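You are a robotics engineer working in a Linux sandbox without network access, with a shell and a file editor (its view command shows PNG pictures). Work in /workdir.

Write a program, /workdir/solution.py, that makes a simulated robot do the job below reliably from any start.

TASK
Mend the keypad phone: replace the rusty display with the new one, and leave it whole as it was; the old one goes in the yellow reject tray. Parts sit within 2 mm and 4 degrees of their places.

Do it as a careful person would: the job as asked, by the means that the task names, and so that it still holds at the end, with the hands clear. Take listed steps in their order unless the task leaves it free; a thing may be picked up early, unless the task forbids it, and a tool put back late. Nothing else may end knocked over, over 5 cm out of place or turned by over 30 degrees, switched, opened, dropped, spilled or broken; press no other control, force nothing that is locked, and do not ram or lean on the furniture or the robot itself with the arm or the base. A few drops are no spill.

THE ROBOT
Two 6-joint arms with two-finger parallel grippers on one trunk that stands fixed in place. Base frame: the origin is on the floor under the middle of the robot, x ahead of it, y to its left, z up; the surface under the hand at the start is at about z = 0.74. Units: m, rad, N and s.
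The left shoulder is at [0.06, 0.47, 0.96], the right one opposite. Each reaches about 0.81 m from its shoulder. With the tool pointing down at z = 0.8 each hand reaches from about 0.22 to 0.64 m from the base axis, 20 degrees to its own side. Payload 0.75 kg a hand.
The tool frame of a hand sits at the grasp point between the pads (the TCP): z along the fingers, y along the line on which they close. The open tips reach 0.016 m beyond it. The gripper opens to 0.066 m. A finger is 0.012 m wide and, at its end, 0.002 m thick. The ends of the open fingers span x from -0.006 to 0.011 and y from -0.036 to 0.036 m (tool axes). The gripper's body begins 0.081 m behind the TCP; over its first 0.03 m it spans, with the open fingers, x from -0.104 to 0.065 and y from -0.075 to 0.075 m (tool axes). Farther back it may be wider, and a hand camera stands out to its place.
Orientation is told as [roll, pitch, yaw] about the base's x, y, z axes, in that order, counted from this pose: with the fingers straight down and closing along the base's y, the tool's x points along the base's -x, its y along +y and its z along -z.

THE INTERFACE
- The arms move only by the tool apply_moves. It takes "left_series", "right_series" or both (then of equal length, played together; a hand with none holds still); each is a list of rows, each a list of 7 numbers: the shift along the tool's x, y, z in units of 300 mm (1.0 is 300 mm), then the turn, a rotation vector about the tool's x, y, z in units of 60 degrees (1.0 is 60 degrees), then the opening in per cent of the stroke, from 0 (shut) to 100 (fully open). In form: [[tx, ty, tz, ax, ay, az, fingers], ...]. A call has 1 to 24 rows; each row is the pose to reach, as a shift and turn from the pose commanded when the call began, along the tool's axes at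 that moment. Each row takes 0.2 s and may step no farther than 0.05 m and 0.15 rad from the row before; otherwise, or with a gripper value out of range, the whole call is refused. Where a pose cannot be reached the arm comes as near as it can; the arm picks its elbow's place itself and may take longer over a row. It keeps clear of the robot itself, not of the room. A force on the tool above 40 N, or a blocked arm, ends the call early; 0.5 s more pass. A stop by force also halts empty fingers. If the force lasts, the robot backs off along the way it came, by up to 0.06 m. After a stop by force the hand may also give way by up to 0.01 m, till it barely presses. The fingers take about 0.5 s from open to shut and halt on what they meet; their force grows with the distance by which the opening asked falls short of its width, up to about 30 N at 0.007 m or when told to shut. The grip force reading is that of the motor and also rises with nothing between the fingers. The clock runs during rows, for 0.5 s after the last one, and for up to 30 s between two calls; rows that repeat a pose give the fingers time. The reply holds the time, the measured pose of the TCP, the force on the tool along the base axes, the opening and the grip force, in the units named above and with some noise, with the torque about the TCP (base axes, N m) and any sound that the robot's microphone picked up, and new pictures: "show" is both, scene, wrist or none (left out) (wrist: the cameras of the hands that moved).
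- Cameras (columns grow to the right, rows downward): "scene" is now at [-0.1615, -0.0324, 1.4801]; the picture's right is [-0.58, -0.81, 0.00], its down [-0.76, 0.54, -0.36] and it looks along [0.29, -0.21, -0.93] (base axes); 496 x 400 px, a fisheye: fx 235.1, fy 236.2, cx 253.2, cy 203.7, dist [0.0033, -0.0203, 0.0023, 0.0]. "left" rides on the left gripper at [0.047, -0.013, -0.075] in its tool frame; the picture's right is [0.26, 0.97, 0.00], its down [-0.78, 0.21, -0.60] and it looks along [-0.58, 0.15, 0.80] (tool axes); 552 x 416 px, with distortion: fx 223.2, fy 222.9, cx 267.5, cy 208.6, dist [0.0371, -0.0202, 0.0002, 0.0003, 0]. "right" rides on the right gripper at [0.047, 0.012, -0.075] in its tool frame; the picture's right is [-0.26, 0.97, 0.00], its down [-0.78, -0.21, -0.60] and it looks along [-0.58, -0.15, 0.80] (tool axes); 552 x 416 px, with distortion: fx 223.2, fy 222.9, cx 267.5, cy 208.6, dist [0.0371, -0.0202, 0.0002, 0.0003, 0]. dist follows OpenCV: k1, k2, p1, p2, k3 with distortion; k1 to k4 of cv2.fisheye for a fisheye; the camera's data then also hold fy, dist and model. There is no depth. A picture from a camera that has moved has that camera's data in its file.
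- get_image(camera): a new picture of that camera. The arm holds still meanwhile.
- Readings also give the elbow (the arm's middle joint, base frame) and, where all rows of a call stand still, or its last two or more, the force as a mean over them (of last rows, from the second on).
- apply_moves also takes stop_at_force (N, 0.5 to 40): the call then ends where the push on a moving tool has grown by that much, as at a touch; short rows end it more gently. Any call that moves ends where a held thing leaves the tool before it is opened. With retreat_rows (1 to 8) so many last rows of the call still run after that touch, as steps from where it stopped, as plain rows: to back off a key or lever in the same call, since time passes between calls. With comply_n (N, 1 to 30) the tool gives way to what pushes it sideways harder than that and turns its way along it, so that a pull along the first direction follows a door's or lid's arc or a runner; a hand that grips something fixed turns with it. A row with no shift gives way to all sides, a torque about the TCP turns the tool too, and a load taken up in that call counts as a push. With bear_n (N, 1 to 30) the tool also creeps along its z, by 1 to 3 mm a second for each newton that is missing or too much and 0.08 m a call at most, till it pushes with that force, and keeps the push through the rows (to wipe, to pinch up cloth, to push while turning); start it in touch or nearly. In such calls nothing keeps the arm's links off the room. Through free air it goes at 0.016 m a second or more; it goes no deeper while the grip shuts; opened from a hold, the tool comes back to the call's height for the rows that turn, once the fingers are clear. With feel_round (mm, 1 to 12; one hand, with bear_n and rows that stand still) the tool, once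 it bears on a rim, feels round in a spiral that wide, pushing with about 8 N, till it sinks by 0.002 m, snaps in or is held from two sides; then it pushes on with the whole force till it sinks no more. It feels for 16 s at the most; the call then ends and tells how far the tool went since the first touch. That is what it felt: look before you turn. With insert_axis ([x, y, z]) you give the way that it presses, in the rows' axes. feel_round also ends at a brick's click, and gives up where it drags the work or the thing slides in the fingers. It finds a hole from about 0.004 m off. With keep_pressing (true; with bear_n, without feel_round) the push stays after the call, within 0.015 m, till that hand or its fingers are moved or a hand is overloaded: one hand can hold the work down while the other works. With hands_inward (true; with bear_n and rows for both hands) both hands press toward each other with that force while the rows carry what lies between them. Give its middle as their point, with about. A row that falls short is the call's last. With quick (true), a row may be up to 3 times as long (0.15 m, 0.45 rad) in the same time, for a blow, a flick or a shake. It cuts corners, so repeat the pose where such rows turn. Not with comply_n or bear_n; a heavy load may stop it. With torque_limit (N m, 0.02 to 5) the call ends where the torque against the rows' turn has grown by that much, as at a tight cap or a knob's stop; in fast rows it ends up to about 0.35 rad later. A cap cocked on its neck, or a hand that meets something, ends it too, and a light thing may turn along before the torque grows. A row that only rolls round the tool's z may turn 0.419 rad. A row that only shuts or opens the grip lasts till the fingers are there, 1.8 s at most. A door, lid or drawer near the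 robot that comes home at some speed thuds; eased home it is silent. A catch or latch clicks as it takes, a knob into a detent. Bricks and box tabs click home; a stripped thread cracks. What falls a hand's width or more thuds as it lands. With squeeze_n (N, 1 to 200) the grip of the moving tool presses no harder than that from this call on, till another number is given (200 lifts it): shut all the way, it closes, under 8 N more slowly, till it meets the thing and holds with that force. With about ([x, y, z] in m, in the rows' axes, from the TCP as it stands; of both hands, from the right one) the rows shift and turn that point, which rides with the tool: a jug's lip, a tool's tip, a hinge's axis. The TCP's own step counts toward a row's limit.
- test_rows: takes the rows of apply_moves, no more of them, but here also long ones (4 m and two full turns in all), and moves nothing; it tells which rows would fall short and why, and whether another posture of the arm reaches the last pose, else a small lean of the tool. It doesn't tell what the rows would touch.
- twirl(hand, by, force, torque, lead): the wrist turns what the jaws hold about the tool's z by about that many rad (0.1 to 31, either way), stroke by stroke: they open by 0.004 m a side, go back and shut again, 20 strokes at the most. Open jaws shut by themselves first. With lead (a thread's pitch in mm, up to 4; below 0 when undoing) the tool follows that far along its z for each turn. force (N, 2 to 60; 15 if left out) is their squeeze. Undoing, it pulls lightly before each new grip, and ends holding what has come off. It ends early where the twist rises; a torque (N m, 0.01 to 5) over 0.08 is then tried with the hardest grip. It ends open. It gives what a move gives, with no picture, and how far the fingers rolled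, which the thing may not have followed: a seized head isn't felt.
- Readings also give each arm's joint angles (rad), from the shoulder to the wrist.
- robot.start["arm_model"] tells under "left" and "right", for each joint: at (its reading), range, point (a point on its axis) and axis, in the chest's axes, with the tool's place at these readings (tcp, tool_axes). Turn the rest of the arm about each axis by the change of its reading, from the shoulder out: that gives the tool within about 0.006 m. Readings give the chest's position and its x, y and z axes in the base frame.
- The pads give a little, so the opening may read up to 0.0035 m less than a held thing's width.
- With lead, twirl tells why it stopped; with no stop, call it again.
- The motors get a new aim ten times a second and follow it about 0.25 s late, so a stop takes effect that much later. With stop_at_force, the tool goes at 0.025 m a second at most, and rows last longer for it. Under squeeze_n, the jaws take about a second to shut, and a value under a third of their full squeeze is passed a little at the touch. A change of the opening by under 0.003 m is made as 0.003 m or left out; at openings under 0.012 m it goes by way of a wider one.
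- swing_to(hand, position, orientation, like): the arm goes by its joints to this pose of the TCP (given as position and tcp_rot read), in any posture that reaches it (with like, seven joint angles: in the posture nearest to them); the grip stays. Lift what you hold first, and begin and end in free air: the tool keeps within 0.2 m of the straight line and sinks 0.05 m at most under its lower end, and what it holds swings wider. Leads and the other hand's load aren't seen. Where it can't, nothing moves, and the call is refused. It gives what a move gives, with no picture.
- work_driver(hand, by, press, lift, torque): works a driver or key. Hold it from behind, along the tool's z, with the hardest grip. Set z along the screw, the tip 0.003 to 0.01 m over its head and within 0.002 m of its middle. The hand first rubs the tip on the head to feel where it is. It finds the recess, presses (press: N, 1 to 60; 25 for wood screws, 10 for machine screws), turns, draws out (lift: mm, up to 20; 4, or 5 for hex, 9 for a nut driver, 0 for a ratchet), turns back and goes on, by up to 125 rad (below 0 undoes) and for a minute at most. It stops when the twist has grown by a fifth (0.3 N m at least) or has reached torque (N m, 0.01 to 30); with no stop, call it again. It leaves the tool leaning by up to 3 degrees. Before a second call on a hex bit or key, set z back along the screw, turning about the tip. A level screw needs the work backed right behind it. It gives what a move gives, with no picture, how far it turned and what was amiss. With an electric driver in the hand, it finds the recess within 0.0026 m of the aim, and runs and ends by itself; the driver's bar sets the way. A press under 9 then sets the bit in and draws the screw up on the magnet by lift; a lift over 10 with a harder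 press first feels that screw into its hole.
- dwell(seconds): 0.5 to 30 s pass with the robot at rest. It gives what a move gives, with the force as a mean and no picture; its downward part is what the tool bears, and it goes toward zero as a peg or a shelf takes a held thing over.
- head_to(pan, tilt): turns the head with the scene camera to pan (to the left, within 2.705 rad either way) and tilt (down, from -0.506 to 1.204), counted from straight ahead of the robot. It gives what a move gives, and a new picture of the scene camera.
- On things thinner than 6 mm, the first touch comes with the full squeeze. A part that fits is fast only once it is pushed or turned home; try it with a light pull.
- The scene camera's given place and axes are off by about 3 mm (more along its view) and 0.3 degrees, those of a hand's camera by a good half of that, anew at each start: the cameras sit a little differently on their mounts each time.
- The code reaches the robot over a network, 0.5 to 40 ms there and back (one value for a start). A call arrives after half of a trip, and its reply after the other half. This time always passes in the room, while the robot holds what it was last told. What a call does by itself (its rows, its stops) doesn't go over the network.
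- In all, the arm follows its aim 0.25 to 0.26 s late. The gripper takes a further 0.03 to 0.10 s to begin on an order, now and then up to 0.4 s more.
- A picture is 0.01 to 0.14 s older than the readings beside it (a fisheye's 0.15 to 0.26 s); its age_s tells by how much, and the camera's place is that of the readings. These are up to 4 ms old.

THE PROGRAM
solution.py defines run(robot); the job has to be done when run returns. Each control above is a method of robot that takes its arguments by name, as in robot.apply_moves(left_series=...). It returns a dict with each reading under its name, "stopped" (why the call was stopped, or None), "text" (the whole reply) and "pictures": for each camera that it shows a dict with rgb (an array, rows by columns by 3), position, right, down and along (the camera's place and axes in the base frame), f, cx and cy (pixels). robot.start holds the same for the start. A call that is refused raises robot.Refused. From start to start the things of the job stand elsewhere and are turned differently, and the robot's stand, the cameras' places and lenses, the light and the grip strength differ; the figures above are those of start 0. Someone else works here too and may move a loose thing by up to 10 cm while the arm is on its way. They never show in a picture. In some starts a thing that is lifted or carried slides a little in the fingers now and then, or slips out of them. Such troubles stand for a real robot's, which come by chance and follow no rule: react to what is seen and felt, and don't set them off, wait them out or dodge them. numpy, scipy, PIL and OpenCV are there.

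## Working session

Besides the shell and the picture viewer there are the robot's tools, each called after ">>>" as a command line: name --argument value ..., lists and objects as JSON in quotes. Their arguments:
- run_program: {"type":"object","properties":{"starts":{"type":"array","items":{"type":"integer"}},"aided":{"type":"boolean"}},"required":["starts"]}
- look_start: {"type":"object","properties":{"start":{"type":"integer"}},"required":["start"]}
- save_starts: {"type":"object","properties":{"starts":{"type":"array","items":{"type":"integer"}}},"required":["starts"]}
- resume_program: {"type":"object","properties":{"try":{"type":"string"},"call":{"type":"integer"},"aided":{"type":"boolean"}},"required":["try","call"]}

Start 0 reads:
clock: 0.0
left_position: [0.3427, 0.0826, 0.9987]
left_tcp_rot: [0.012, 0.009, -0.005]
left_force: [0.2, 0.4, -0.5]
left_wrist_torque: [0.03, 0.03, -0.01]
left_width: 0.066
left_finger_force: 0.0
left_joint angles: [0.941, 0.445, 0.0, 1.148, 0.0, 1.564, 0.935]
left_elbow: [0.168, 0.3219, 1.205]
right_position: [0.3725, -0.1857, 0.9884]
right_tcp_rot: [-0.009, 0.012, 0.002]
right_force: [-0.1, -0.6, 0.0]
right_wrist_torque: [0.03, -0.02, -0.02]
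right_width: 0.066
right_finger_force: 0.0
right_joint angles: [0.737, 0.243, 0.0, 1.492, 0.003, 1.422, 0.733]
right_elbow: [0.1558, -0.383, 1.237]
chest position: [0.0003, -0.0002, 0.9602]
chest axes: [[1.0, -0.0002, 0.0], [0.0002, 1.0, 0.0], [0.0, 0.0, 1.0]]
head pan, tilt: [-0.62, 1.201]
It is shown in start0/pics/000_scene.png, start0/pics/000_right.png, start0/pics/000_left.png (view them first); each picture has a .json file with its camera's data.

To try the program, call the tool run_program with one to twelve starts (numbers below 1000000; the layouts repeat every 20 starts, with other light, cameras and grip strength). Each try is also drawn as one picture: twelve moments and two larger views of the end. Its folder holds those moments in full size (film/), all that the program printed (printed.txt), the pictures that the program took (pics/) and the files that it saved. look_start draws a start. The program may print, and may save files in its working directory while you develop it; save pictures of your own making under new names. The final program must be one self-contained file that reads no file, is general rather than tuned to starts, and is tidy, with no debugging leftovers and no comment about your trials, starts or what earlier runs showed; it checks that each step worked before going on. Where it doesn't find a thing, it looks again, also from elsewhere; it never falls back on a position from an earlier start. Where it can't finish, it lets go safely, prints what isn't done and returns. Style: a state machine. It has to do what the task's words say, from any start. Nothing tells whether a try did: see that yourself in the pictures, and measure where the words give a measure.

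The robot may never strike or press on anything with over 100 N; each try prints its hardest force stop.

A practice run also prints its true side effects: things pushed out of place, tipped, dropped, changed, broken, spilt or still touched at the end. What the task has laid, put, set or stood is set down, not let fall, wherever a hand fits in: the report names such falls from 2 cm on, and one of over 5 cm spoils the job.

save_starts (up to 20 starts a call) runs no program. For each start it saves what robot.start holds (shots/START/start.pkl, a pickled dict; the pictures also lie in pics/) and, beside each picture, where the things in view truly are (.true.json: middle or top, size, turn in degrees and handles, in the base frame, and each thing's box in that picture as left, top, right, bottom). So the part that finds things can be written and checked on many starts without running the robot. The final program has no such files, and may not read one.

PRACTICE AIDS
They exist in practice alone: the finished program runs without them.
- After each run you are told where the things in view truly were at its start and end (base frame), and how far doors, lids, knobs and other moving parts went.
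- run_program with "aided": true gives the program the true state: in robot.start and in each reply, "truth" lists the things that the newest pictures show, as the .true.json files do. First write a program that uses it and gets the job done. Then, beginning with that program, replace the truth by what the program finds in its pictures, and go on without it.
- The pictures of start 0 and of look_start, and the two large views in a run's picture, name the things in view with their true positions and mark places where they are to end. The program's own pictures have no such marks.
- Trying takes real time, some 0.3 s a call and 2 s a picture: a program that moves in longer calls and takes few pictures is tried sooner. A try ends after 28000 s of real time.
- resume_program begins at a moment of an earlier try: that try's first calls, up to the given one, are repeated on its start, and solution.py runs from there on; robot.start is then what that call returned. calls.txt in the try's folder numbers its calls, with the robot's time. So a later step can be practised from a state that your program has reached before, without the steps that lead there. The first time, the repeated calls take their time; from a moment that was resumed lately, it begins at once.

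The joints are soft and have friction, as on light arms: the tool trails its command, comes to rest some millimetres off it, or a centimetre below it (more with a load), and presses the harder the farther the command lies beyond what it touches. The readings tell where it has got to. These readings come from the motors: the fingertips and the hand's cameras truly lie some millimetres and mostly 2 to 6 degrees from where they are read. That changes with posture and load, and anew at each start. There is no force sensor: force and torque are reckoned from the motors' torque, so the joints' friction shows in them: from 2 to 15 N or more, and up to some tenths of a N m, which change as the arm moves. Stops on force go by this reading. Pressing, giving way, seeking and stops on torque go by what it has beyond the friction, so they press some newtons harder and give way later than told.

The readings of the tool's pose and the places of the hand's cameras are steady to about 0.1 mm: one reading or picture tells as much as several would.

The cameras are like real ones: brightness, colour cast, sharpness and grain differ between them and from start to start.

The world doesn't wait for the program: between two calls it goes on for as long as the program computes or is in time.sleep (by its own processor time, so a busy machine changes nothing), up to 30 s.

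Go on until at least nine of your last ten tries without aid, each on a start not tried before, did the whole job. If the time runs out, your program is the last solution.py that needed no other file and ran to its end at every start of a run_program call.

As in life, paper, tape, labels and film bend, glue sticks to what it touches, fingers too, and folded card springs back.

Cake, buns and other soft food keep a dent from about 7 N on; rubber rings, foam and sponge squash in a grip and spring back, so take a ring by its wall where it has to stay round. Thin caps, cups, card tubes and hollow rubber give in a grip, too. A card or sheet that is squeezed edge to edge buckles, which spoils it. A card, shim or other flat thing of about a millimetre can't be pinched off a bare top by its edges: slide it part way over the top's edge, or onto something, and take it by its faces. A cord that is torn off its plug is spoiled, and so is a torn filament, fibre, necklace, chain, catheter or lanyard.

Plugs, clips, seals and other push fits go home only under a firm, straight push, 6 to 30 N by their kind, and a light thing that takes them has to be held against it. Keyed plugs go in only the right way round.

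```bash
cd /workdir; ls -laR . | head -50; cat start0/pics/*.json; nproc; free -g; python3 -V; python3 -c "import cv2, scipy, numpy; print(cv2.__version__, scipy.__version__, numpy.__version__)"
```

```text
.:
total 16
drwxr-xr-x  4 agent agent 4096 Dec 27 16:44 .
drwxr-xr-x 22 root  root  4096 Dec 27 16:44 ..
drwxr-xr-x  2 agent agent 4096 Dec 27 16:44 pics
drwxr-xr-x  3 agent agent 4096 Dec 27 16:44 start0

./pics:
total 8
drwxr-xr-x 2 agent agent 4096 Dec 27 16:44 .
drwxr-xr-x 4 agent agent 4096 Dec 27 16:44 ..

./start0:
total 12
drwxr-xr-x 3 agent agent 4096 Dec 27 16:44 .
drwxr-xr-x 4 agent agent 4096 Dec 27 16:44 ..
drwxr-xr-x 2 agent agent 4096 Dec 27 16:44 pics

./start0/pics:
total 928
drwxr-xr-x 2 agent agent   4096 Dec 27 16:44 .
drwxr-xr-x 3 agent agent   4096 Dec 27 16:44 ..
-rw-r--r-- 1 agent agent    276 Jan  1  1970 000_left.json
-rw-r--r-- 1 agent agent 318931 Jan  1  1970 000_left.png
-rw-r--r-- 1 agent agent    277 Jan  1  1970 000_right.json
-rw-r--r-- 1 agent agent 296194 Jan  1  1970 000_right.png
-rw-r--r-- 1 agent agent    272 Jan  1  1970 000_scene.json
-rw-r--r-- 1 agent agent 310355 Jan  1  1970 000_scene.png
{"position": [0.2965, 0.0697, 1.0735], "right": [-0.2523, 0.9676, 0.0146], "down": [0.7824, 0.1951, 0.5915], "along": [0.5694, 0.1607, -0.8062], "f": 223.2, "cx": 267.5, "cy": 208.6, "fy": 222.9, "dist": [0.0371, -0.0202, 0.0002, 0.0003, 0], "model": "radial", "age_s": 0.019}{"position": [0.3261, -0.1722, 1.0652], "right": [0.2537, 0.9672, -0.0118], "down": [0.7841, -0.1986, 0.588], "along": [0.5664, -0.1584, -0.8088], "f": 223.2, "cx": 267.5, "cy": 208.6, "fy": 222.9, "dist": [0.0371, -0.0202, 0.0002, 0.0003, 0], "model": "radial", "age_s": 0.04}{"position": [-0.1615, -0.0324, 1.4801], "right": [-0.5806, -0.8142, 0.0], "down": [-0.7589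, 0.5411, -0.3624], "along": [0.295, -0.2104, -0.932], "f": 235.1, "cx": 253.2, "cy": 203.7, "fy": 236.2, "dist": [0.0033, -0.0203, 0.0023, 0.0], "model": "fisheye", "age_s": 0.161}2
               total        used        free      shared  buff/cache   available
Mem:               3           0           3           0           0           3
Swap:              0           0           0
Python 3.13.15
4.12.0 1.16.1 2.3.5
```

View /workdir/start0/pics/000_scene.png

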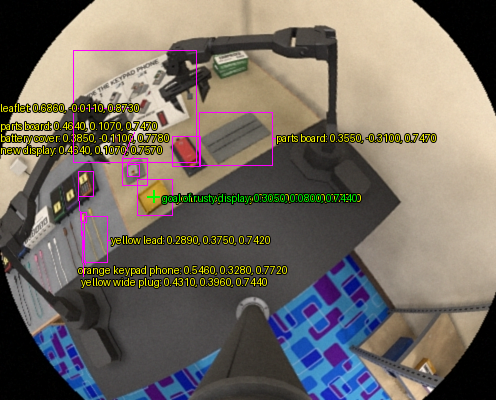

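View /workdir/start0/pics/000_right.png

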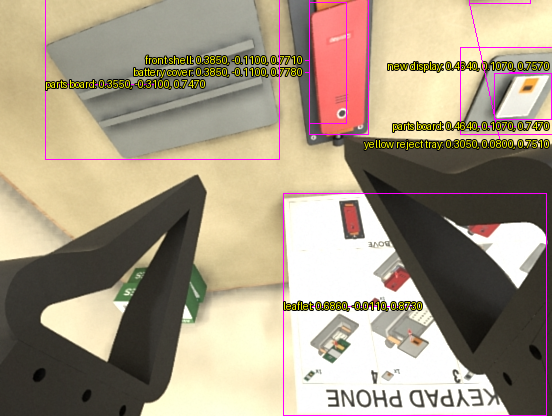

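View /workdir/start0/pics/000_left.png

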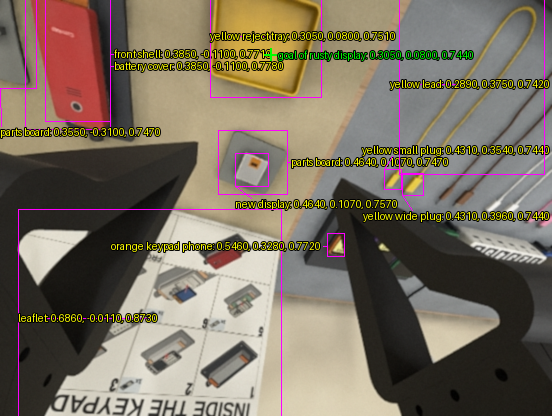

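>>> save_starts --starts '[0,1,2,3,4,5,6,7,8,9,10,11,12,13,14,15,16,17,18,19]'

```text
shots/0: start.pkl, pics/000_scene.true.json, pics/000_right.true.json, pics/000_left.true.json
shots/1: start.pkl, pics/000_scene.true.json, pics/000_right.true.json, pics/000_left.true.json
shots/2: start.pkl, pics/000_scene.true.json, pics/000_right.true.json, pics/000_left.true.json
shots/3: start.pkl, pics/000_scene.true.json, pics/000_right.true.json, pics/000_left.true.json
shots/4: start.pkl, pics/000_scene.true.json, pics/000_right.true.json, pics/000_left.true.json
shots/5: start.pkl, pics/000_scene.true.json, pics/000_right.true.json, pics/000_left.true.json
shots/6: start.pkl, pics/000_scene.true.json, pics/000_right.true.json, pics/000_left.true.json
shots/7: start.pkl, pics/000_scene.true.json, pics/000_right.true.json, pics/000_left.true.json
shots/8: start.pkl, pics/000_scene.true.json, pics/000_right.true.json, pics/000_left.true.json
shots/9: start.pkl, pics/000_scene.true.json, pics/000_right.true.json, pics/000_left.true.json
shots/10: start.pkl, pics/000_scene.true.json, pics/000_right.true.json, pics/000_left.true.json
shots/11: start.pkl, pics/000_scene.true.json, pics/000_right.true.json, pics/000_left.true.json
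shots/12: start.pkl, pics/000_scene.true.json, pics/000_right.true.json, pics/000_left.true.json
shots/13: start.pkl, pics/000_scene.true.json, pics/000_right.true.json, pics/000_left.true.json
shots/14: start.pkl, pics/000_scene.true.json, pics/000_right.true.json, pics/000_left.true.json
shots/15: start.pkl, pics/000_scene.true.json, pics/000_right.true.json, pics/000_left.true.json
shots/16: start.pkl, pics/000_scene.true.json, pics/000_right.true.json, pics/000_left.true.json
shots/17: start.pkl, pics/000_scene.true.json, pics/000_right.true.json, pics/000_left.true.json
shots/18: start.pkl, pics/000_scene.true.json, pics/000_right.true.json, pics/000_left.true.json
shots/19: start.pkl, pics/000_scene.true.json, pics/000_right.true.json, pics/000_left.true.json
```

>>> look_start --start 1

```text
clock: 0.0
left_position: [0.33, 0.1268, 1.0305]
left_tcp_rot: [0.012, 0.009, -0.005]
left_force: [0.4, 0.1, -0.4]
left_wrist_torque: [0.02, -0.02, 0.02]
left_width: 0.066
left_finger_force: 0.1
left_joint angles: [0.906, 0.278, 0.0, 1.299, 0.0, 1.58, 0.901]
left_elbow: [0.1461, 0.36, 1.2319]
right_position: [0.3254, -0.1367, 1.0585]
right_tcp_rot: [-0.011, 0.009, 0.005]
right_force: [-0.2, -0.3, -0.2]
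right_wrist_torque: [0.0, 0.0, 0.03]
right_width: 0.066
right_finger_force: 0.0
right_joint angles: [0.897, 0.243, 0.0, 1.258, 0.002, 1.656, 0.892]
right_elbow: [0.1409, -0.3691, 1.2372]
chest position: [-0.0, 0.0002, 0.96]
chest axes: [[1.0, -0.0002, 0.0], [0.0002, 1.0, 0.0], [0.0, 0.0, 1.0]]
head pan, tilt: [-0.25, 1.201]
pictures: runs/002_start1/pics/000_scene.png, runs/002_start1/pics/000_right.png, runs/002_start1/pics/000_left.png
```

```bash
cd /workdir; ls shots/0/pics; cat shots/0/pics/000_scene.true.json; echo; cat shots/0/pics/000_right.true.json; echo; python3 -c "
import pickle
d=pickle.load(open('shots/0/start.pkl','rb'))
for k,v in d.items():
    if k!='pictures': print(k,':',v)
for k,v in d['pictures'].items():
    print(k,{a:(b.shape if a=='rgb' else b) for a,b in v.items()})
"
```

```text
000_left.json
000_left.png
000_left.true.json
000_right.json
000_right.png
000_right.true.json
000_scene.json
000_scene.png
000_scene.true.json
{"time_s": 0.0, "things": [{"name": "new display", "centre": [0.464, 0.107, 0.757], "size": [0.038, 0.046, 0.004], "yaw": -99.0, "tilt": 0, "foot_top_z": [0.755, 0.759], "box": [127, 164, 139, 176]}, {"name": "front shell", "centre": [0.385, -0.11, 0.771], "size": [0.05, 0.116, 0.011], "yaw": -90.0, "tilt": 0, "foot_top_z": [0.766, 0.777]}, {"name": "battery cover", "centre": [0.385, -0.11, 0.778], "size": [0.05, 0.116, 0.016], "yaw": -90.0, "tilt": 0, "foot_top_z": [0.77, 0.785], "box": [172, 136, 200, 166]}, {"name": "rejects", "top": [0.305, 0.08, 0.744], "size": [0.104, 0.084], "yaw": -87.0}, {"name": "yellow reject tray", "centre": [0.305, 0.08, 0.751], "size": [0.11, 0.09, 0.022], "yaw": -87.0, "tilt": 0, "foot_top_z": [0.74, 0.762], "box": [137, 179, 172, 215]}, {"name": "parts board", "centre": [0.355, -0.31, 0.747],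 "size": [0.25, 0.15, 0.015], "yaw": -90.0, "tilt": 0, "foot_top_z": [0.74, 0.755], "box": [199, 112, 272, 165]}, {"name": "parts board", "centre": [0.464, 0.107, 0.747], "size": [0.09, 0.09, 0.015], "yaw": -98.0, "tilt": 0, "foot_top_z": [0.74, 0.755], "box": [122, 158, 147, 185]}, {"name": "yellow small plug", "centre": [0.431, 0.354, 0.744], "size": [0.012, 0.008, 0.03], "yaw": -90.0, "tilt": 90, "foot_top_z": [0.74, 0.748]}, {"name": "leaflet", "centre": [0.686, -0.011, 0.873], "size": [0.42, 0.193, 0.265], "yaw": -98.0, "tilt": 0, "foot_top_z": [0.74, 1.005], "box": [73, 50, 196, 162]}, {"name": "orange keypad phone", "centre": [0.546, 0.328, 0.772], "size": [0.048, 0.112, 0.014], "yaw": -90.0, "tilt": 0, "foot_top_z": [0.765, 0.779], "box": [78, 171, 93, 196]}, {"name": "yellow lead", "centre": [0.289, 0.375, 0.742], "corners": [[0.409, 0.354, 0.744], [0.405, 0.396, 0.744], [0.187, 0.39, 0.742], [0.189, 0.357, 0.742]], "top_z": 0.744, "box": [84, 216, 107, 262]}, {"name": "yellow wide plug", "centre": [0.431, 0.396, 0.744], "size": [0.016, 0.009, 0.037], "yaw": -90.0, "tilt": 90, "foot_top_z": [0.74, 0.749], "box": [81, 212, 86, 222]}]}
{"time_s": 0.0, "things": [{"name": "new display", "centre": [0.464, 0.107, 0.757], "size": [0.038, 0.046, 0.004], "yaw": -99.0, "tilt": 0, "foot_top_z": [0.755, 0.759], "box": [494, 73, 551, 119]}, {"name": "front shell", "centre": [0.385, -0.11, 0.771], "size": [0.05, 0.116, 0.011], "yaw": -90.0, "tilt": 0, "foot_top_z": [0.766, 0.777], "box": [309, 2, 346, 123]}, {"name": "battery cover", "centre": [0.385, -0.11, 0.778], "size": [0.05, 0.116, 0.016], "yaw": -90.0, "tilt": 0, "foot_top_z": [0.77, 0.785], "box": [309, -2, 368, 134]}, {"name": "rejects", "top": [0.305, 0.08, 0.744], "size": [0.104, 0.084], "yaw": -87.0}, {"name": "yellow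 reject tray", "centre": [0.305, 0.08, 0.751], "size": [0.11, 0.09, 0.022], "yaw": -87.0, "tilt": 0, "foot_top_z": [0.74, 0.762], "box": [469, -21, 530, 3]}, {"name": "parts board", "centre": [0.355, -0.31, 0.747], "size": [0.25, 0.15, 0.015], "yaw": -90.0, "tilt": 0, "foot_top_z": [0.74, 0.755], "box": [45, -26, 279, 159]}, {"name": "parts board", "centre": [0.464, 0.107, 0.747], "size": [0.09, 0.09, 0.015], "yaw": -98.0, "tilt": 0, "foot_top_z": [0.74, 0.755], "box": [460, 47, 571, 134]}, {"name": "yellow small plug", "centre": [0.431, 0.354, 0.744], "size": [0.012, 0.008, 0.03], "yaw": -90.0, "tilt": 90, "foot_top_z": [0.74, 0.748]}, {"name": "leaflet", "centre": [0.686, -0.011, 0.873], "size": [0.42, 0.193, 0.265], "yaw": -98.0, "tilt": 0, "foot_top_z": [0.74, 1.005], "box": [283, 193, 546, 415]}, {"name": "orange keypad phone", "centre": [0.546, 0.328, 0.772], "size": [0.048, 0.112, 0.014], "yaw": -90.0, "tilt": 0, "foot_top_z": [0.765, 0.779]}, {"name": "yellow lead", "centre": [0.289, 0.375, 0.742], "corners": [[0.409, 0.354, 0.744], [0.405, 0.396, 0.744], [0.187, 0.39, 0.742], [0.189, 0.357, 0.742]], "top_z": 0.744}, {"name": "yellow wide plug", "centre": [0.431, 0.396, 0.744], "size": [0.016, 0.009, 0.037], "yaw": -90.0, "tilt": 90, "foot_top_z": [0.74, 0.749]}]}
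stopped : None
text : clock: 0.0
left_position: [0.3427, 0.0826, 0.9987]
left_tcp_rot: [0.012, 0.009, -0.005]
left_force: [0.2, 0.4, -0.5]
left_wrist_torque: [0.03, 0.03, -0.01]
left_width: 0.066
left_finger_force: 0.0
left_joint angles: [0.941, 0.445, 0.0, 1.148, 0.0, 1.564, 0.935]
left_elbow: [0.168, 0.3219, 1.205]
right_position: [0.3725, -0.1857, 0.9884]
right_tcp_rot: [-0.009, 0.012, 0.002]
right_force: [-0.1, -0.6, 0.0]
right_wrist_torque: [0.03, -0.02, -0.02]
right_width: 0.066
right_finger_force: 0.0
right_joint angles: [0.737, 0.243, 0.0, 1.492, 0.003, 1.422, 0.733]
right_elbow: [0.1558, -0.383, 1.237]
chest position: [0.0003, -0.0002, 0.9602]
chest axes: [[1.0, -0.0002, 0.0], [0.0002, 1.0, 0.0], [0.0, 0.0, 1.0]]
head pan, tilt: [-0.62, 1.201]
clock : 0.0
left_position : [0.3427, 0.0826, 0.9987]
left_tcp_rot : [0.012, 0.009, -0.005]
left_force : [0.2, 0.4, -0.5]
left_wrist_torque : [0.03, 0.03, -0.01]
left_width : 0.066
left_finger_force : 0.0
left_joint angles : [0.941, 0.445, 0.0, 1.148, 0.0, 1.564, 0.935]
left_elbow : [0.168, 0.3219, 1.205]
right_position : [0.3725, -0.1857, 0.9884]
right_tcp_rot : [-0.009, 0.012, 0.002]
right_force : [-0.1, -0.6, 0.0]
right_wrist_torque : [0.03, -0.02, -0.02]
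right_width : 0.066
right_finger_force : 0.0
right_joint angles : [0.737, 0.243, 0.0, 1.492, 0.003, 1.422, 0.733]
right_elbow : [0.1558, -0.383, 1.237]
chest position : [0.0003, -0.0002, 0.9602]
chest axes : [[1.0, -0.0002, 0.0], [0.0002, 1.0, 0.0], [0.0, 0.0, 1.0]]
head pan, tilt : [-0.62, 1.201]
arm_model : {'left': {'at': [0.94038, 0.44523, 0.0, 1.14843, 0.00035, 1.56416, 0.93497], 'range': [[-3.05433, 3.05433], [-1.81514, 1.22173], [0.0, 0.0], [0.03491, 3.10669], [-3.05433, 3.05433], [-1.8326, 2.19911], [-3.05433, 3.05433]], 'point': [[0.06, 0.47, -0.0481], [0.06, 0.47, 0.0], [0.06, 0.47, 0.0], [0.1679, 0.3222, 0.2451], [0.2857, 0.1607, 0.2405], [0.3447, 0.08, 0.2383], [0.3436, 0.0813, 0.1335]], 'axis': [[0.0, 0.0, -1.0], [0.8077, 0.5895, 0.0], [0.0, 0.0, 0.0], [0.8077, 0.5895, 0.0], [-0.5894, 0.8075, 0.0228], [0.8077, 0.5895, -0.0003], [0.0097, -0.0128, 0.9999]], 'slides': [False, False, False, False, False, False, False], 'tcp': [0.3428, 0.0825, 0.0385], 'tool_axes': [[-1.0, 0.0044, 0.009], [0.0045, 0.9999, 0.0128], [-0.0089, 0.0128, -0.9999]]}, 'right': {'at': [0.7367, 0.24208, 0.0, 1.49208, 0.00262, 1.42314, 0.73391], 'range': [[-3.05433, 3.05433], [-1.81514, 1.22173], [0.0, 0.0], [0.03491, 3.10669], [-3.05433, 3.05433], [-1.8326, 2.19911], [-3.05433, 3.05433]], 'point': [[0.06, -0.47, -0.048], [0.06, -0.47, 0.0], [0.06, -0.47, 0.0], [0.1561, -0.3828, 0.277], [0.3022, -0.2503, 0.2445], [0.3753, -0.184, 0.2282], [0.3739, -0.1848, 0.1235]], 'axis': [[0.0, 0.0, 1.0], [-0.6719, 0.7406, 0.0], [0.0, 0.0, 0.0], [-0.6719, 0.7406, 0.0], [0.7308, 0.663, -0.1625], [-0.6716, 0.7409, 0.0026], [-0.0133, -0.0085, -0.9999]], 'slides': [False, False, False, False, False, False, False], 'tcp': [0.3727, -0.1857, 0.0285], 'tool_axes': [[-0.9999, -0.0017, 0.0125], [-0.0018, 1.0, -0.0085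], [-0.0125, -0.0085, -0.9999]]}}
scene {'position': array([-0.1615, -0.0324,  1.4801]), 'right': array([-0.5806, -0.8142,  0.    ]), 'down': array([-0.7589,  0.5411, -0.3624]), 'along': array([ 0.295 , -0.2104, -0.932 ]), 'f': 235.1, 'cx': 253.2, 'cy': 203.7, 'fy': 236.2, 'dist': array([ 0.0033, -0.0203,  0.0023,  0.    ]), 'model': 'fisheye', 'age_s': 0.161, 'rgb': (400, 496, 3)}
right {'position': array([ 0.3261, -0.1722,  1.0652]), 'right': array([ 0.2537,  0.9672, -0.0118]), 'down': array([ 0.7841, -0.1986,  0.588 ]), 'along': array([ 0.5664, -0.1584, -0.8088]), 'f': 223.2, 'cx': 267.5, 'cy': 208.6, 'fy': 222.9, 'dist': array([ 0.0371, -0.0202,  0.0002,  0.0003,  0.    ]), 'model': 'radial', 'age_s': 0.04, 'rgb': (416, 552, 3)}
left {'position': array([0.2965, 0.0697, 1.0735]), 'right': array([-0.2523,  0.9676,  0.0146]), 'down': array([0.7824, 0.1951, 0.5915]), 'along': array([ 0.5694,  0.1607, -0.8062]), 'f': 223.2, 'cx': 267.5, 'cy': 208.6, 'fy': 222.9, 'dist': array([ 0.0371, -0.0202,  0.0002,  0.0003,  0.    ]), 'model': 'radial', 'age_s': 0.019, 'rgb': (416, 552, 3)}
```

View /workdir/runs/002_start1/pics/000_scene.png

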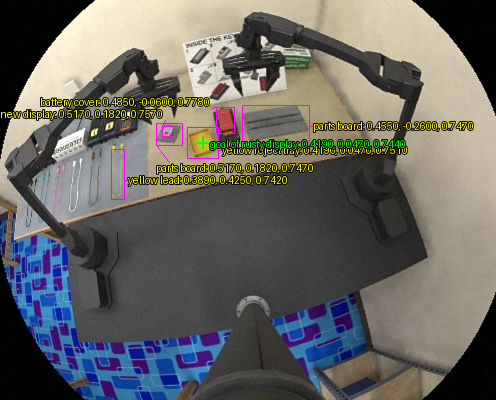

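```bash
cd /workdir; cat > lay.py <<'E'
import json,pickle,numpy as np,cv2
for s in range(20):
    th={}
    for c in ['scene','left','right']:
        for t in json.load(open(f'shots/{s}/pics/000_{c}.true.json'))['things']:
            th[(t['name'],tuple(t.get('size',[])))]=t
    d=pickle.load(open(f'shots/{s}/start.pkl','rb'))
    print('==',s,d['left_position'],d['right_position'],d['head pan, tilt'],d['chest position'], d['pictures']['scene']['position'])
    for k,t in th.items():
        if any(w in k[0] for w in ['plug','lead','rejects','shell']):continue
        print('   ',k,t.get('centre'),t.get('yaw'))
for c in ['scene','left','right']:
    ims=[cv2.imread(f'shots/{s}/pics/000_{c}.png') for s in range(20)]
    print([i.shape for i in ims][:20])
    ims=[cv2.resize(i,(496,400) if c=='scene' else (500,377)) for i in ims]
    cv2.imwrite(f'pics/all_{c}.png',np.vstack([np.hstack(ims[r*4:r*4+4]) for r in range(5)]))
E
python3 lay.py
```

```text
== 0 [0.3427, 0.0826, 0.9987] [0.3725, -0.1857, 0.9884] [-0.62, 1.201] [0.0003, -0.0002, 0.9602] [-0.1615 -0.0324  1.4801]
    ('new display', (0.038, 0.046, 0.004)) [0.464, 0.107, 0.757] -99.0
    ('battery cover', (0.05, 0.116, 0.016)) [0.385, -0.11, 0.778] -90.0
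    ('yellow reject tray', (0.11, 0.09, 0.022)) [0.305, 0.08, 0.751] -87.0
    ('parts board', (0.25, 0.15, 0.015)) [0.355, -0.31, 0.747] -90.0
    ('parts board', (0.09, 0.09, 0.015)) [0.464, 0.107, 0.747] -98.0
    ('leaflet', (0.42, 0.193, 0.265)) [0.686, -0.011, 0.873] -98.0
    ('orange keypad phone', (0.048, 0.112, 0.014)) [0.546, 0.328, 0.772] -90.0
== 1 [0.33, 0.1268, 1.0305] [0.3254, -0.1367, 1.0585] [-0.25, 1.201] [-0.0, 0.0002, 0.96] [-0.1528 -0.0139  1.4802]
    ('new display', (0.038, 0.046, 0.004)) [0.517, 0.182, 0.757] -116.0
    ('battery cover', (0.05, 0.116, 0.016)) [0.485, -0.06, 0.778] -90.0
    ('yellow reject tray', (0.11, 0.09, 0.022)) [0.419, 0.047, 0.751] -173.0
    ('parts board', (0.09, 0.09, 0.015)) [0.517, 0.182, 0.747] -115.0
    ('parts board', (0.25, 0.15, 0.015)) [0.455, -0.26, 0.747] -90.0
== 2 [0.3841, 0.1601, 0.9574] [0.3352, -0.1073, 0.9581] [0.312, 0.782] [0.0, -0.0, 0.9599] [-0.1295  0.0251  1.5093]
    ('new display', (0.038, 0.046, 0.004)) [0.479, 0.134, 0.757] -94.0
    ('battery cover', (0.05, 0.116, 0.016)) [0.385, -0.06, 0.778] -90.0
    ('yellow reject tray', (0.11, 0.09, 0.022)) [0.305, 0.13, 0.751] -87.0
    ('parts board', (0.09, 0.09, 0.015)) [0.479, 0.134, 0.747] -93.0
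    ('parts board', (0.25, 0.15, 0.015)) [0.355, -0.26, 0.747] -90.0
    ('leaflet', (0.42, 0.193, 0.265)) [0.672, 0.06, 0.873] -91.0
    ('orange keypad phone', (0.048, 0.112, 0.014)) [0.546, 0.378, 0.772] -90.0
    ('purple phone', (0.074, 0.154, 0.014)) [0.567, 0.466, 0.772] -90.0
== 3 [0.3495, 0.041, 0.9801] [0.3546, -0.2193, 1.0021] [-0.063, 0.951] [-0.0, -0.0, 0.9598] [-0.1345 -0.0045  1.4963]
    ('new display', (0.038, 0.046, 0.004)) [0.445, 0.033, 0.757] -121.0
    ('battery cover', (0.05, 0.116, 0.016)) [0.385, -0.16, 0.778] -90.0
    ('yellow reject tray', (0.11, 0.09, 0.022)) [0.305, 0.03, 0.751] -87.0
    ('parts board', (0.09, 0.09, 0.015)) [0.445, 0.033, 0.747] -120.0
    ('parts board', (0.25, 0.15, 0.015)) [0.355, -0.36, 0.747] -90.0
    ('leaflet', (0.42, 0.193, 0.265)) [0.66, -0.118, 0.873] -83.0
    ('orange keypad phone', (0.048, 0.112, 0.014)) [0.546, 0.278, 0.772] -90.0
    ('purple phone', (0.074, 0.154, 0.014)) [0.567, 0.366, 0.772] -90.0
== 4 [0.3375, 0.1032, 1.0312] [0.3633, -0.2052, 1.0463] [-0.604, 1.108] [0.0, -0.0002, 0.96] [-0.1555 -0.0355  1.4856]
    ('new display', (0.038, 0.046, 0.004)) [0.455, 0.105, 0.757] -66.0
    ('battery cover', (0.05, 0.116, 0.016)) [0.385, -0.11, 0.778] -90.0
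    ('yellow reject tray', (0.11, 0.09, 0.022)) [0.305, 0.08, 0.751] -87.0
    ('parts board', (0.09, 0.09, 0.015)) [0.455, 0.105, 0.747] -65.0
    ('parts board', (0.25, 0.15, 0.015)) [0.355, -0.31, 0.747] -90.0
    ('orange keypad phone', (0.048, 0.112, 0.014)) [0.546, 0.328, 0.772] -90.0
    ('leaflet', (0.42, 0.193, 0.265)) [0.676, -0.044, 0.873] -78.0
== 5 [0.2773, 0.082, 1.059] [0.3776, -0.1763, 0.9937] [-0.176, 0.922] [0.0001, 0.0001, 0.9599] [-0.1338 -0.013   1.4984]
    ('new display', (0.038, 0.046, 0.004)) [0.432, 0.109, 0.757] -75.0
    ('battery cover', (0.05, 0.116, 0.016)) [0.385, -0.11, 0.778] -90.0
    ('parts board', (0.25, 0.15, 0.015)) [0.355, -0.31, 0.747] -90.0
    ('yellow reject tray', (0.11, 0.09, 0.022)) [0.305, 0.08, 0.751] -87.0
    ('parts board', (0.09, 0.09, 0.015)) [0.432, 0.109, 0.747] -74.0
    ('leaflet', (0.42, 0.193, 0.265)) [0.681, -0.075, 0.873] -100.0
== 6 [0.2729, 0.0948, 1.0613] [0.3457, -0.2343, 1.0867] [-0.422, 1.185] [-0.0002, 0.0002, 0.9601] [-0.155  -0.0234  1.481 ]
    ('new display', (0.038, 0.046, 0.004)) [0.429, 0.104, 0.757] -92.0
    ('battery cover', (0.05, 0.116, 0.016)) [0.385, -0.11, 0.778] -90.0
    ('yellow reject tray', (0.11, 0.09, 0.022)) [0.305, 0.08, 0.751] -87.0
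    ('parts board', (0.25, 0.15, 0.015)) [0.355, -0.31, 0.747] -90.0
    ('parts board', (0.09, 0.09, 0.015)) [0.429, 0.104, 0.747] -91.0
    ('leaflet', (0.42, 0.193, 0.265)) [0.612, -0.177, 0.873] -89.0
== 7 [0.3262, 0.1336, 1.0204] [0.4003, -0.2195, 1.0232] [0.243, 0.88] [-0.0001, 0.0, 0.9598] [-0.1327  0.0185  1.5015]
    ('new display', (0.038, 0.046, 0.004)) [0.426, 0.137, 0.757] -100.0
    ('battery cover', (0.05, 0.116, 0.016)) [0.435, -0.11, 0.778] -90.0
    ('parts board', (0.09, 0.09, 0.015)) [0.426, 0.137, 0.747] -99.0
    ('parts board', (0.25, 0.15, 0.015)) [0.405, -0.31, 0.747] -90.0
    ('yellow reject tray', (0.11, 0.09, 0.022)) [0.374, 0.009, 0.751] -84.0
    ('leaflet', (0.42, 0.193, 0.265)) [0.661, -0.188, 0.873] -89.0
    ('orange keypad phone', (0.048, 0.112, 0.014)) [0.596, 0.328, 0.772] -90.0
== 8 [0.3177, 0.154, 1.0376] [0.3758, -0.1798, 0.987] [0.459, 0.595] [-0.0, -0.0, 0.9602] [-0.1276  0.0392  1.5252]
    ('new display', (0.038, 0.046, 0.004)) [0.524, 0.05, 0.757] -76.0
    ('battery cover', (0.05, 0.116, 0.016)) [0.435, -0.06, 0.778] -90.0
    ('parts board', (0.25, 0.15, 0.015)) [0.405, -0.26, 0.747] -90.0
    ('yellow reject tray', (0.11, 0.09, 0.022)) [0.355, 0.13, 0.751] -87.0
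    ('parts board', (0.09, 0.09, 0.015)) [0.524, 0.05, 0.747] -75.0
    ('leaflet', (0.42, 0.193, 0.265)) [0.709, 0.039, 0.873] -88.0
    ('orange keypad phone', (0.048, 0.112, 0.014)) [0.596, 0.378, 0.772] -90.0
== 9 [0.3498, 0.0404, 0.9898] [0.4605, -0.3836, 1.0025] [-0.07, 1.108] [-0.0, -0.0, 0.9599] [-0.1446 -0.0045  1.4857]
    ('new display', (0.038, 0.046, 0.004)) [0.493, 0.017, 0.757] -75.0
    ('battery cover', (0.05, 0.116, 0.016)) [0.435, -0.21, 0.778] -90.0
    ('yellow reject tray', (0.11, 0.09, 0.022)) [0.355, -0.02, 0.751] -87.0
    ('parts board', (0.25, 0.15, 0.015)) [0.405, -0.41, 0.747] -90.0
    ('parts board', (0.09, 0.09, 0.015)) [0.493, 0.017, 0.747] -74.0
    ('leaflet', (0.42, 0.193, 0.265)) [0.673, -0.197, 0.873] -91.0
    ('orange keypad phone', (0.048, 0.112, 0.014)) [0.596, 0.228, 0.772] -90.0
    ('purple phone', (0.074, 0.154, 0.014)) [0.617, 0.316, 0.772] -90.0
== 10 [0.337, 0.1034, 0.9937] [0.3749, -0.1814, 0.9841] [-0.031, 0.579] [-0.0003, 0.0, 0.96] [-0.1181 -0.0029  1.5266]
    ('new display', (0.038, 0.046, 0.004)) [0.443, 0.103, 0.757] -95.0
    ('battery cover', (0.05, 0.116, 0.016)) [0.385, -0.11, 0.778] -90.0
    ('yellow reject tray', (0.11, 0.09, 0.022)) [0.305, 0.08, 0.751] -87.0
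    ('parts board', (0.09, 0.09, 0.015)) [0.443, 0.103, 0.747] -94.0
    ('parts board', (0.25, 0.15, 0.015)) [0.355, -0.31, 0.747] -90.0
    ('leaflet', (0.42, 0.193, 0.265)) [0.61, -0.123, 0.873] -90.0
    ('orange keypad phone', (0.048, 0.112, 0.014)) [0.546, 0.328, 0.772] -90.0
    ('purple phone', (0.074, 0.154, 0.014)) [0.567, 0.416, 0.772] -90.0
== 11 [0.3352, 0.1083, 1.018] [0.3625, -0.2067, 1.0416] [-0.222, 1.091] [0.0, -0.0001, 0.9599] [-0.1449 -0.014   1.4867]
    ('new display', (0.038, 0.046, 0.004)) [0.459, 0.013, 0.757] -121.0
    ('battery cover', (0.05, 0.116, 0.016)) [0.385, -0.11, 0.778] -90.0
    ('yellow reject tray', (0.11, 0.09, 0.022)) [0.305, 0.08, 0.751] -87.0
    ('parts board', (0.25, 0.15, 0.015)) [0.355, -0.31, 0.747] -90.0
    ('parts board', (0.09, 0.09, 0.015)) [0.459, 0.013, 0.747] -120.0
    ('orange keypad phone', (0.048, 0.112, 0.014)) [0.546, 0.328, 0.772] -90.0
    ('leaflet', (0.42, 0.193, 0.265)) [0.7, -0.053, 0.873] -85.0
== 12 [0.3454, 0.0699, 1.0093] [0.3578, -0.2158, 1.0365] [0.578, 0.974] [0.0001, -0.0, 0.9602] [-0.1473  0.039   1.4946]
    ('new display', (0.038, 0.046, 0.004)) [0.426, 0.072, 0.757] -83.0
    ('battery cover', (0.05, 0.116, 0.016)) [0.385, -0.11, 0.778] -90.0
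    ('yellow reject tray', (0.11, 0.09, 0.022)) [0.305, 0.08, 0.751] -87.0
    ('parts board', (0.09, 0.09, 0.015)) [0.426, 0.072, 0.747] -82.0
    ('parts board', (0.25, 0.15, 0.015)) [0.355, -0.31, 0.747] -90.0
    ('leaflet', (0.42, 0.193, 0.265)) [0.652, -0.067, 0.873] -79.0
    ('orange keypad phone', (0.048, 0.112, 0.014)) [0.546, 0.328, 0.772] -90.0
== 13 [0.2728, 0.0965, 1.0772] [0.376, -0.1795, 1.003] [0.323, 1.201] [0.0001, 0.0002, 0.9599] [-0.154   0.0178  1.4802]
    ('new display', (0.038, 0.046, 0.004)) [0.422, 0.195, 0.757] -125.0
    ('battery cover', (0.05, 0.116, 0.016)) [0.435, -0.06, 0.778] -90.0
    ('parts board', (0.25, 0.15, 0.015)) [0.405, -0.26, 0.747] -90.0
    ('yellow reject tray', (0.11, 0.09, 0.022)) [0.372, 0.066, 0.751] 6.0
    ('leaflet', (0.42, 0.193, 0.265)) [0.714, -0.122, 0.873] -103.0
    ('parts board', (0.09, 0.09, 0.015)) [0.422, 0.195, 0.747] -124.0
== 14 [0.3455, 0.0695, 1.0087] [0.3934, -0.2587, 1.0253] [0.456, 0.965] [-0.0001, 0.0001, 0.9599] [-0.1425  0.0316  1.4952]
    ('new display', (0.038, 0.046, 0.004)) [0.431, 0.076, 0.757] -97.0
    ('battery cover', (0.05, 0.116, 0.016)) [0.385, -0.11, 0.778] -90.0
    ('yellow reject tray', (0.11, 0.09, 0.022)) [0.305, 0.08, 0.751] -87.0
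    ('parts board', (0.09, 0.09, 0.015)) [0.431, 0.076, 0.747] -96.0
    ('parts board', (0.25, 0.15, 0.015)) [0.355, -0.31, 0.747] -90.0
    ('leaflet', (0.42, 0.193, 0.265)) [0.643, -0.088, 0.873] -95.0
    ('orange keypad phone', (0.048, 0.112, 0.014)) [0.546, 0.328, 0.772] -90.0
== 15 [0.2786, 0.0758, 1.0478] [0.3495, -0.2279, 0.9874] [-0.365, 1.201] [-0.0001, -0.0002, 0.96] [-0.1548 -0.0199  1.4802]
    ('new display', (0.038, 0.046, 0.004)) [0.476, 0.085, 0.757] -76.0
    ('battery cover', (0.05, 0.116, 0.016)) [0.385, -0.11, 0.778] -90.0
    ('parts board', (0.25, 0.15, 0.015)) [0.355, -0.31, 0.747] -90.0
    ('yellow reject tray', (0.11, 0.09, 0.022)) [0.305, 0.08, 0.751] -87.0
    ('parts board', (0.09, 0.09, 0.015)) [0.476, 0.085, 0.747] -75.0
    ('leaflet', (0.42, 0.193, 0.265)) [0.694, -0.094, 0.873] -85.0
== 16 [0.3286, 0.1285, 1.0006] [0.3649, -0.2012, 1.025] [-0.398, 1.094] [-0.0001, -0.0001, 0.96] [-0.1485 -0.0245  1.4865]
    ('new display', (0.038, 0.046, 0.004)) [0.467, 0.061, 0.757] -82.0
    ('battery cover', (0.05, 0.116, 0.016)) [0.385, -0.11, 0.778] -90.0
    ('yellow reject tray', (0.11, 0.09, 0.022)) [0.305, 0.08, 0.751] -87.0
    ('parts board', (0.25, 0.15, 0.015)) [0.355, -0.31, 0.747] -90.0
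    ('parts board', (0.09, 0.09, 0.015)) [0.467, 0.061, 0.747] -81.0
    ('orange keypad phone', (0.048, 0.112, 0.014)) [0.546, 0.328, 0.772] -90.0
    ('leaflet', (0.42, 0.193, 0.265)) [0.652, 0.004, 0.873] -84.0
    ('purple phone', (0.074, 0.154, 0.014)) [0.567, 0.416, 0.772] -90.0
== 17 [0.2631, 0.1211, 1.0714] [0.3635, -0.204, 0.9899] [-0.017, 1.201] [0.0001, 0.0, 0.9603] [-1.5110e-01 -9.0000e-04  1.4802e+00]
    ('new display', (0.038, 0.046, 0.004)) [0.474, 0.046, 0.757] -89.0
    ('battery cover', (0.05, 0.116, 0.016)) [0.435, -0.06, 0.778] -90.0
    ('parts board', (0.25, 0.15, 0.015)) [0.405, -0.26, 0.747] -90.0
    ('yellow reject tray', (0.11, 0.09, 0.022)) [0.355, 0.13, 0.751] -87.0
    ('parts board', (0.09, 0.09, 0.015)) [0.474, 0.046, 0.747] -88.0
    ('leaflet', (0.42, 0.193, 0.265)) [0.701, -0.035, 0.873] -84.0
== 18 [0.3341, 0.1131, 1.0455] [0.3373, -0.246, 1.0749] [0.621, 0.995] [-0.0001, 0.0, 0.9601] [-0.1501  0.0408  1.4931]
    ('new display', (0.038, 0.046, 0.004)) [0.47, -0.003, 0.757] -91.0
    ('battery cover', (0.05, 0.116, 0.016)) [0.385, -0.11, 0.778] -90.0
    ('yellow reject tray', (0.11, 0.09, 0.022)) [0.305, 0.08, 0.751] -87.0
    ('parts board', (0.25, 0.15, 0.015)) [0.355, -0.31, 0.747] -90.0
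    ('parts board', (0.09, 0.09, 0.015)) [0.47, -0.003, 0.747] -90.0
    ('orange keypad phone', (0.048, 0.112, 0.014)) [0.546, 0.328, 0.772] -90.0
    ('leaflet', (0.42, 0.193, 0.265)) [0.672, -0.092, 0.873] -78.0
== 19 [0.3394, 0.0953, 0.9972] [0.3836, -0.2386, 0.9822] [-0.318, 1.093] [-0.0, 0.0001, 0.9601] [-0.1466 -0.0199  1.4866]
    ('new display', (0.038, 0.046, 0.004)) [0.478, 0.092, 0.757] -130.0
    ('battery cover', (0.05, 0.116, 0.016)) [0.385, -0.11, 0.778] -90.0
    ('parts board', (0.25, 0.15, 0.015)) [0.355, -0.31, 0.747] -90.0
    ('yellow reject tray', (0.11, 0.09, 0.022)) [0.305, 0.08, 0.751] -87.0
    ('parts board', (0.09, 0.09, 0.015)) [0.478, 0.092, 0.747] -129.0
    ('leaflet', (0.42, 0.193, 0.265)) [0.688, -0.134, 0.873] -84.0
    ('orange keypad phone', (0.048, 0.112, 0.014)) [0.546, 0.328, 0.772] -90.0
[(400, 496, 3), (400, 496, 3), (400, 496, 3), (400, 496, 3), (400, 496, 3), (400, 496, 3), (400, 496, 3), (400, 496, 3), (400, 496, 3), (400, 496, 3), (400, 496, 3), (400, 496, 3), (400, 496, 3), (400, 496, 3), (400, 496, 3), (400, 496, 3), (400, 496, 3), (400, 496, 3), (400, 496, 3), (400, 496, 3)]
[(416, 552, 3), (416, 552, 3), (416, 552, 3), (416, 552, 3), (416, 552, 3), (416, 552, 3), (416, 552, 3), (416, 552, 3), (416, 552, 3), (416, 552, 3), (416, 552, 3), (416, 552, 3), (416, 552, 3), (416, 552, 3), (416, 552, 3), (416, 552, 3), (416, 552, 3), (416, 552, 3), (416, 552, 3), (416, 552, 3)]
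[(416, 552, 3), (416, 552, 3), (416, 552, 3), (416, 552, 3), (416, 552, 3), (416, 552, 3), (416, 552, 3), (416, 552, 3), (416, 552, 3), (416, 552, 3), (416, 552, 3), (416, 552, 3), (416, 552, 3), (416, 552, 3), (416, 552, 3), (416, 552, 3), (416, 552, 3), (416, 552, 3), (416, 552, 3), (416, 552, 3)]
```

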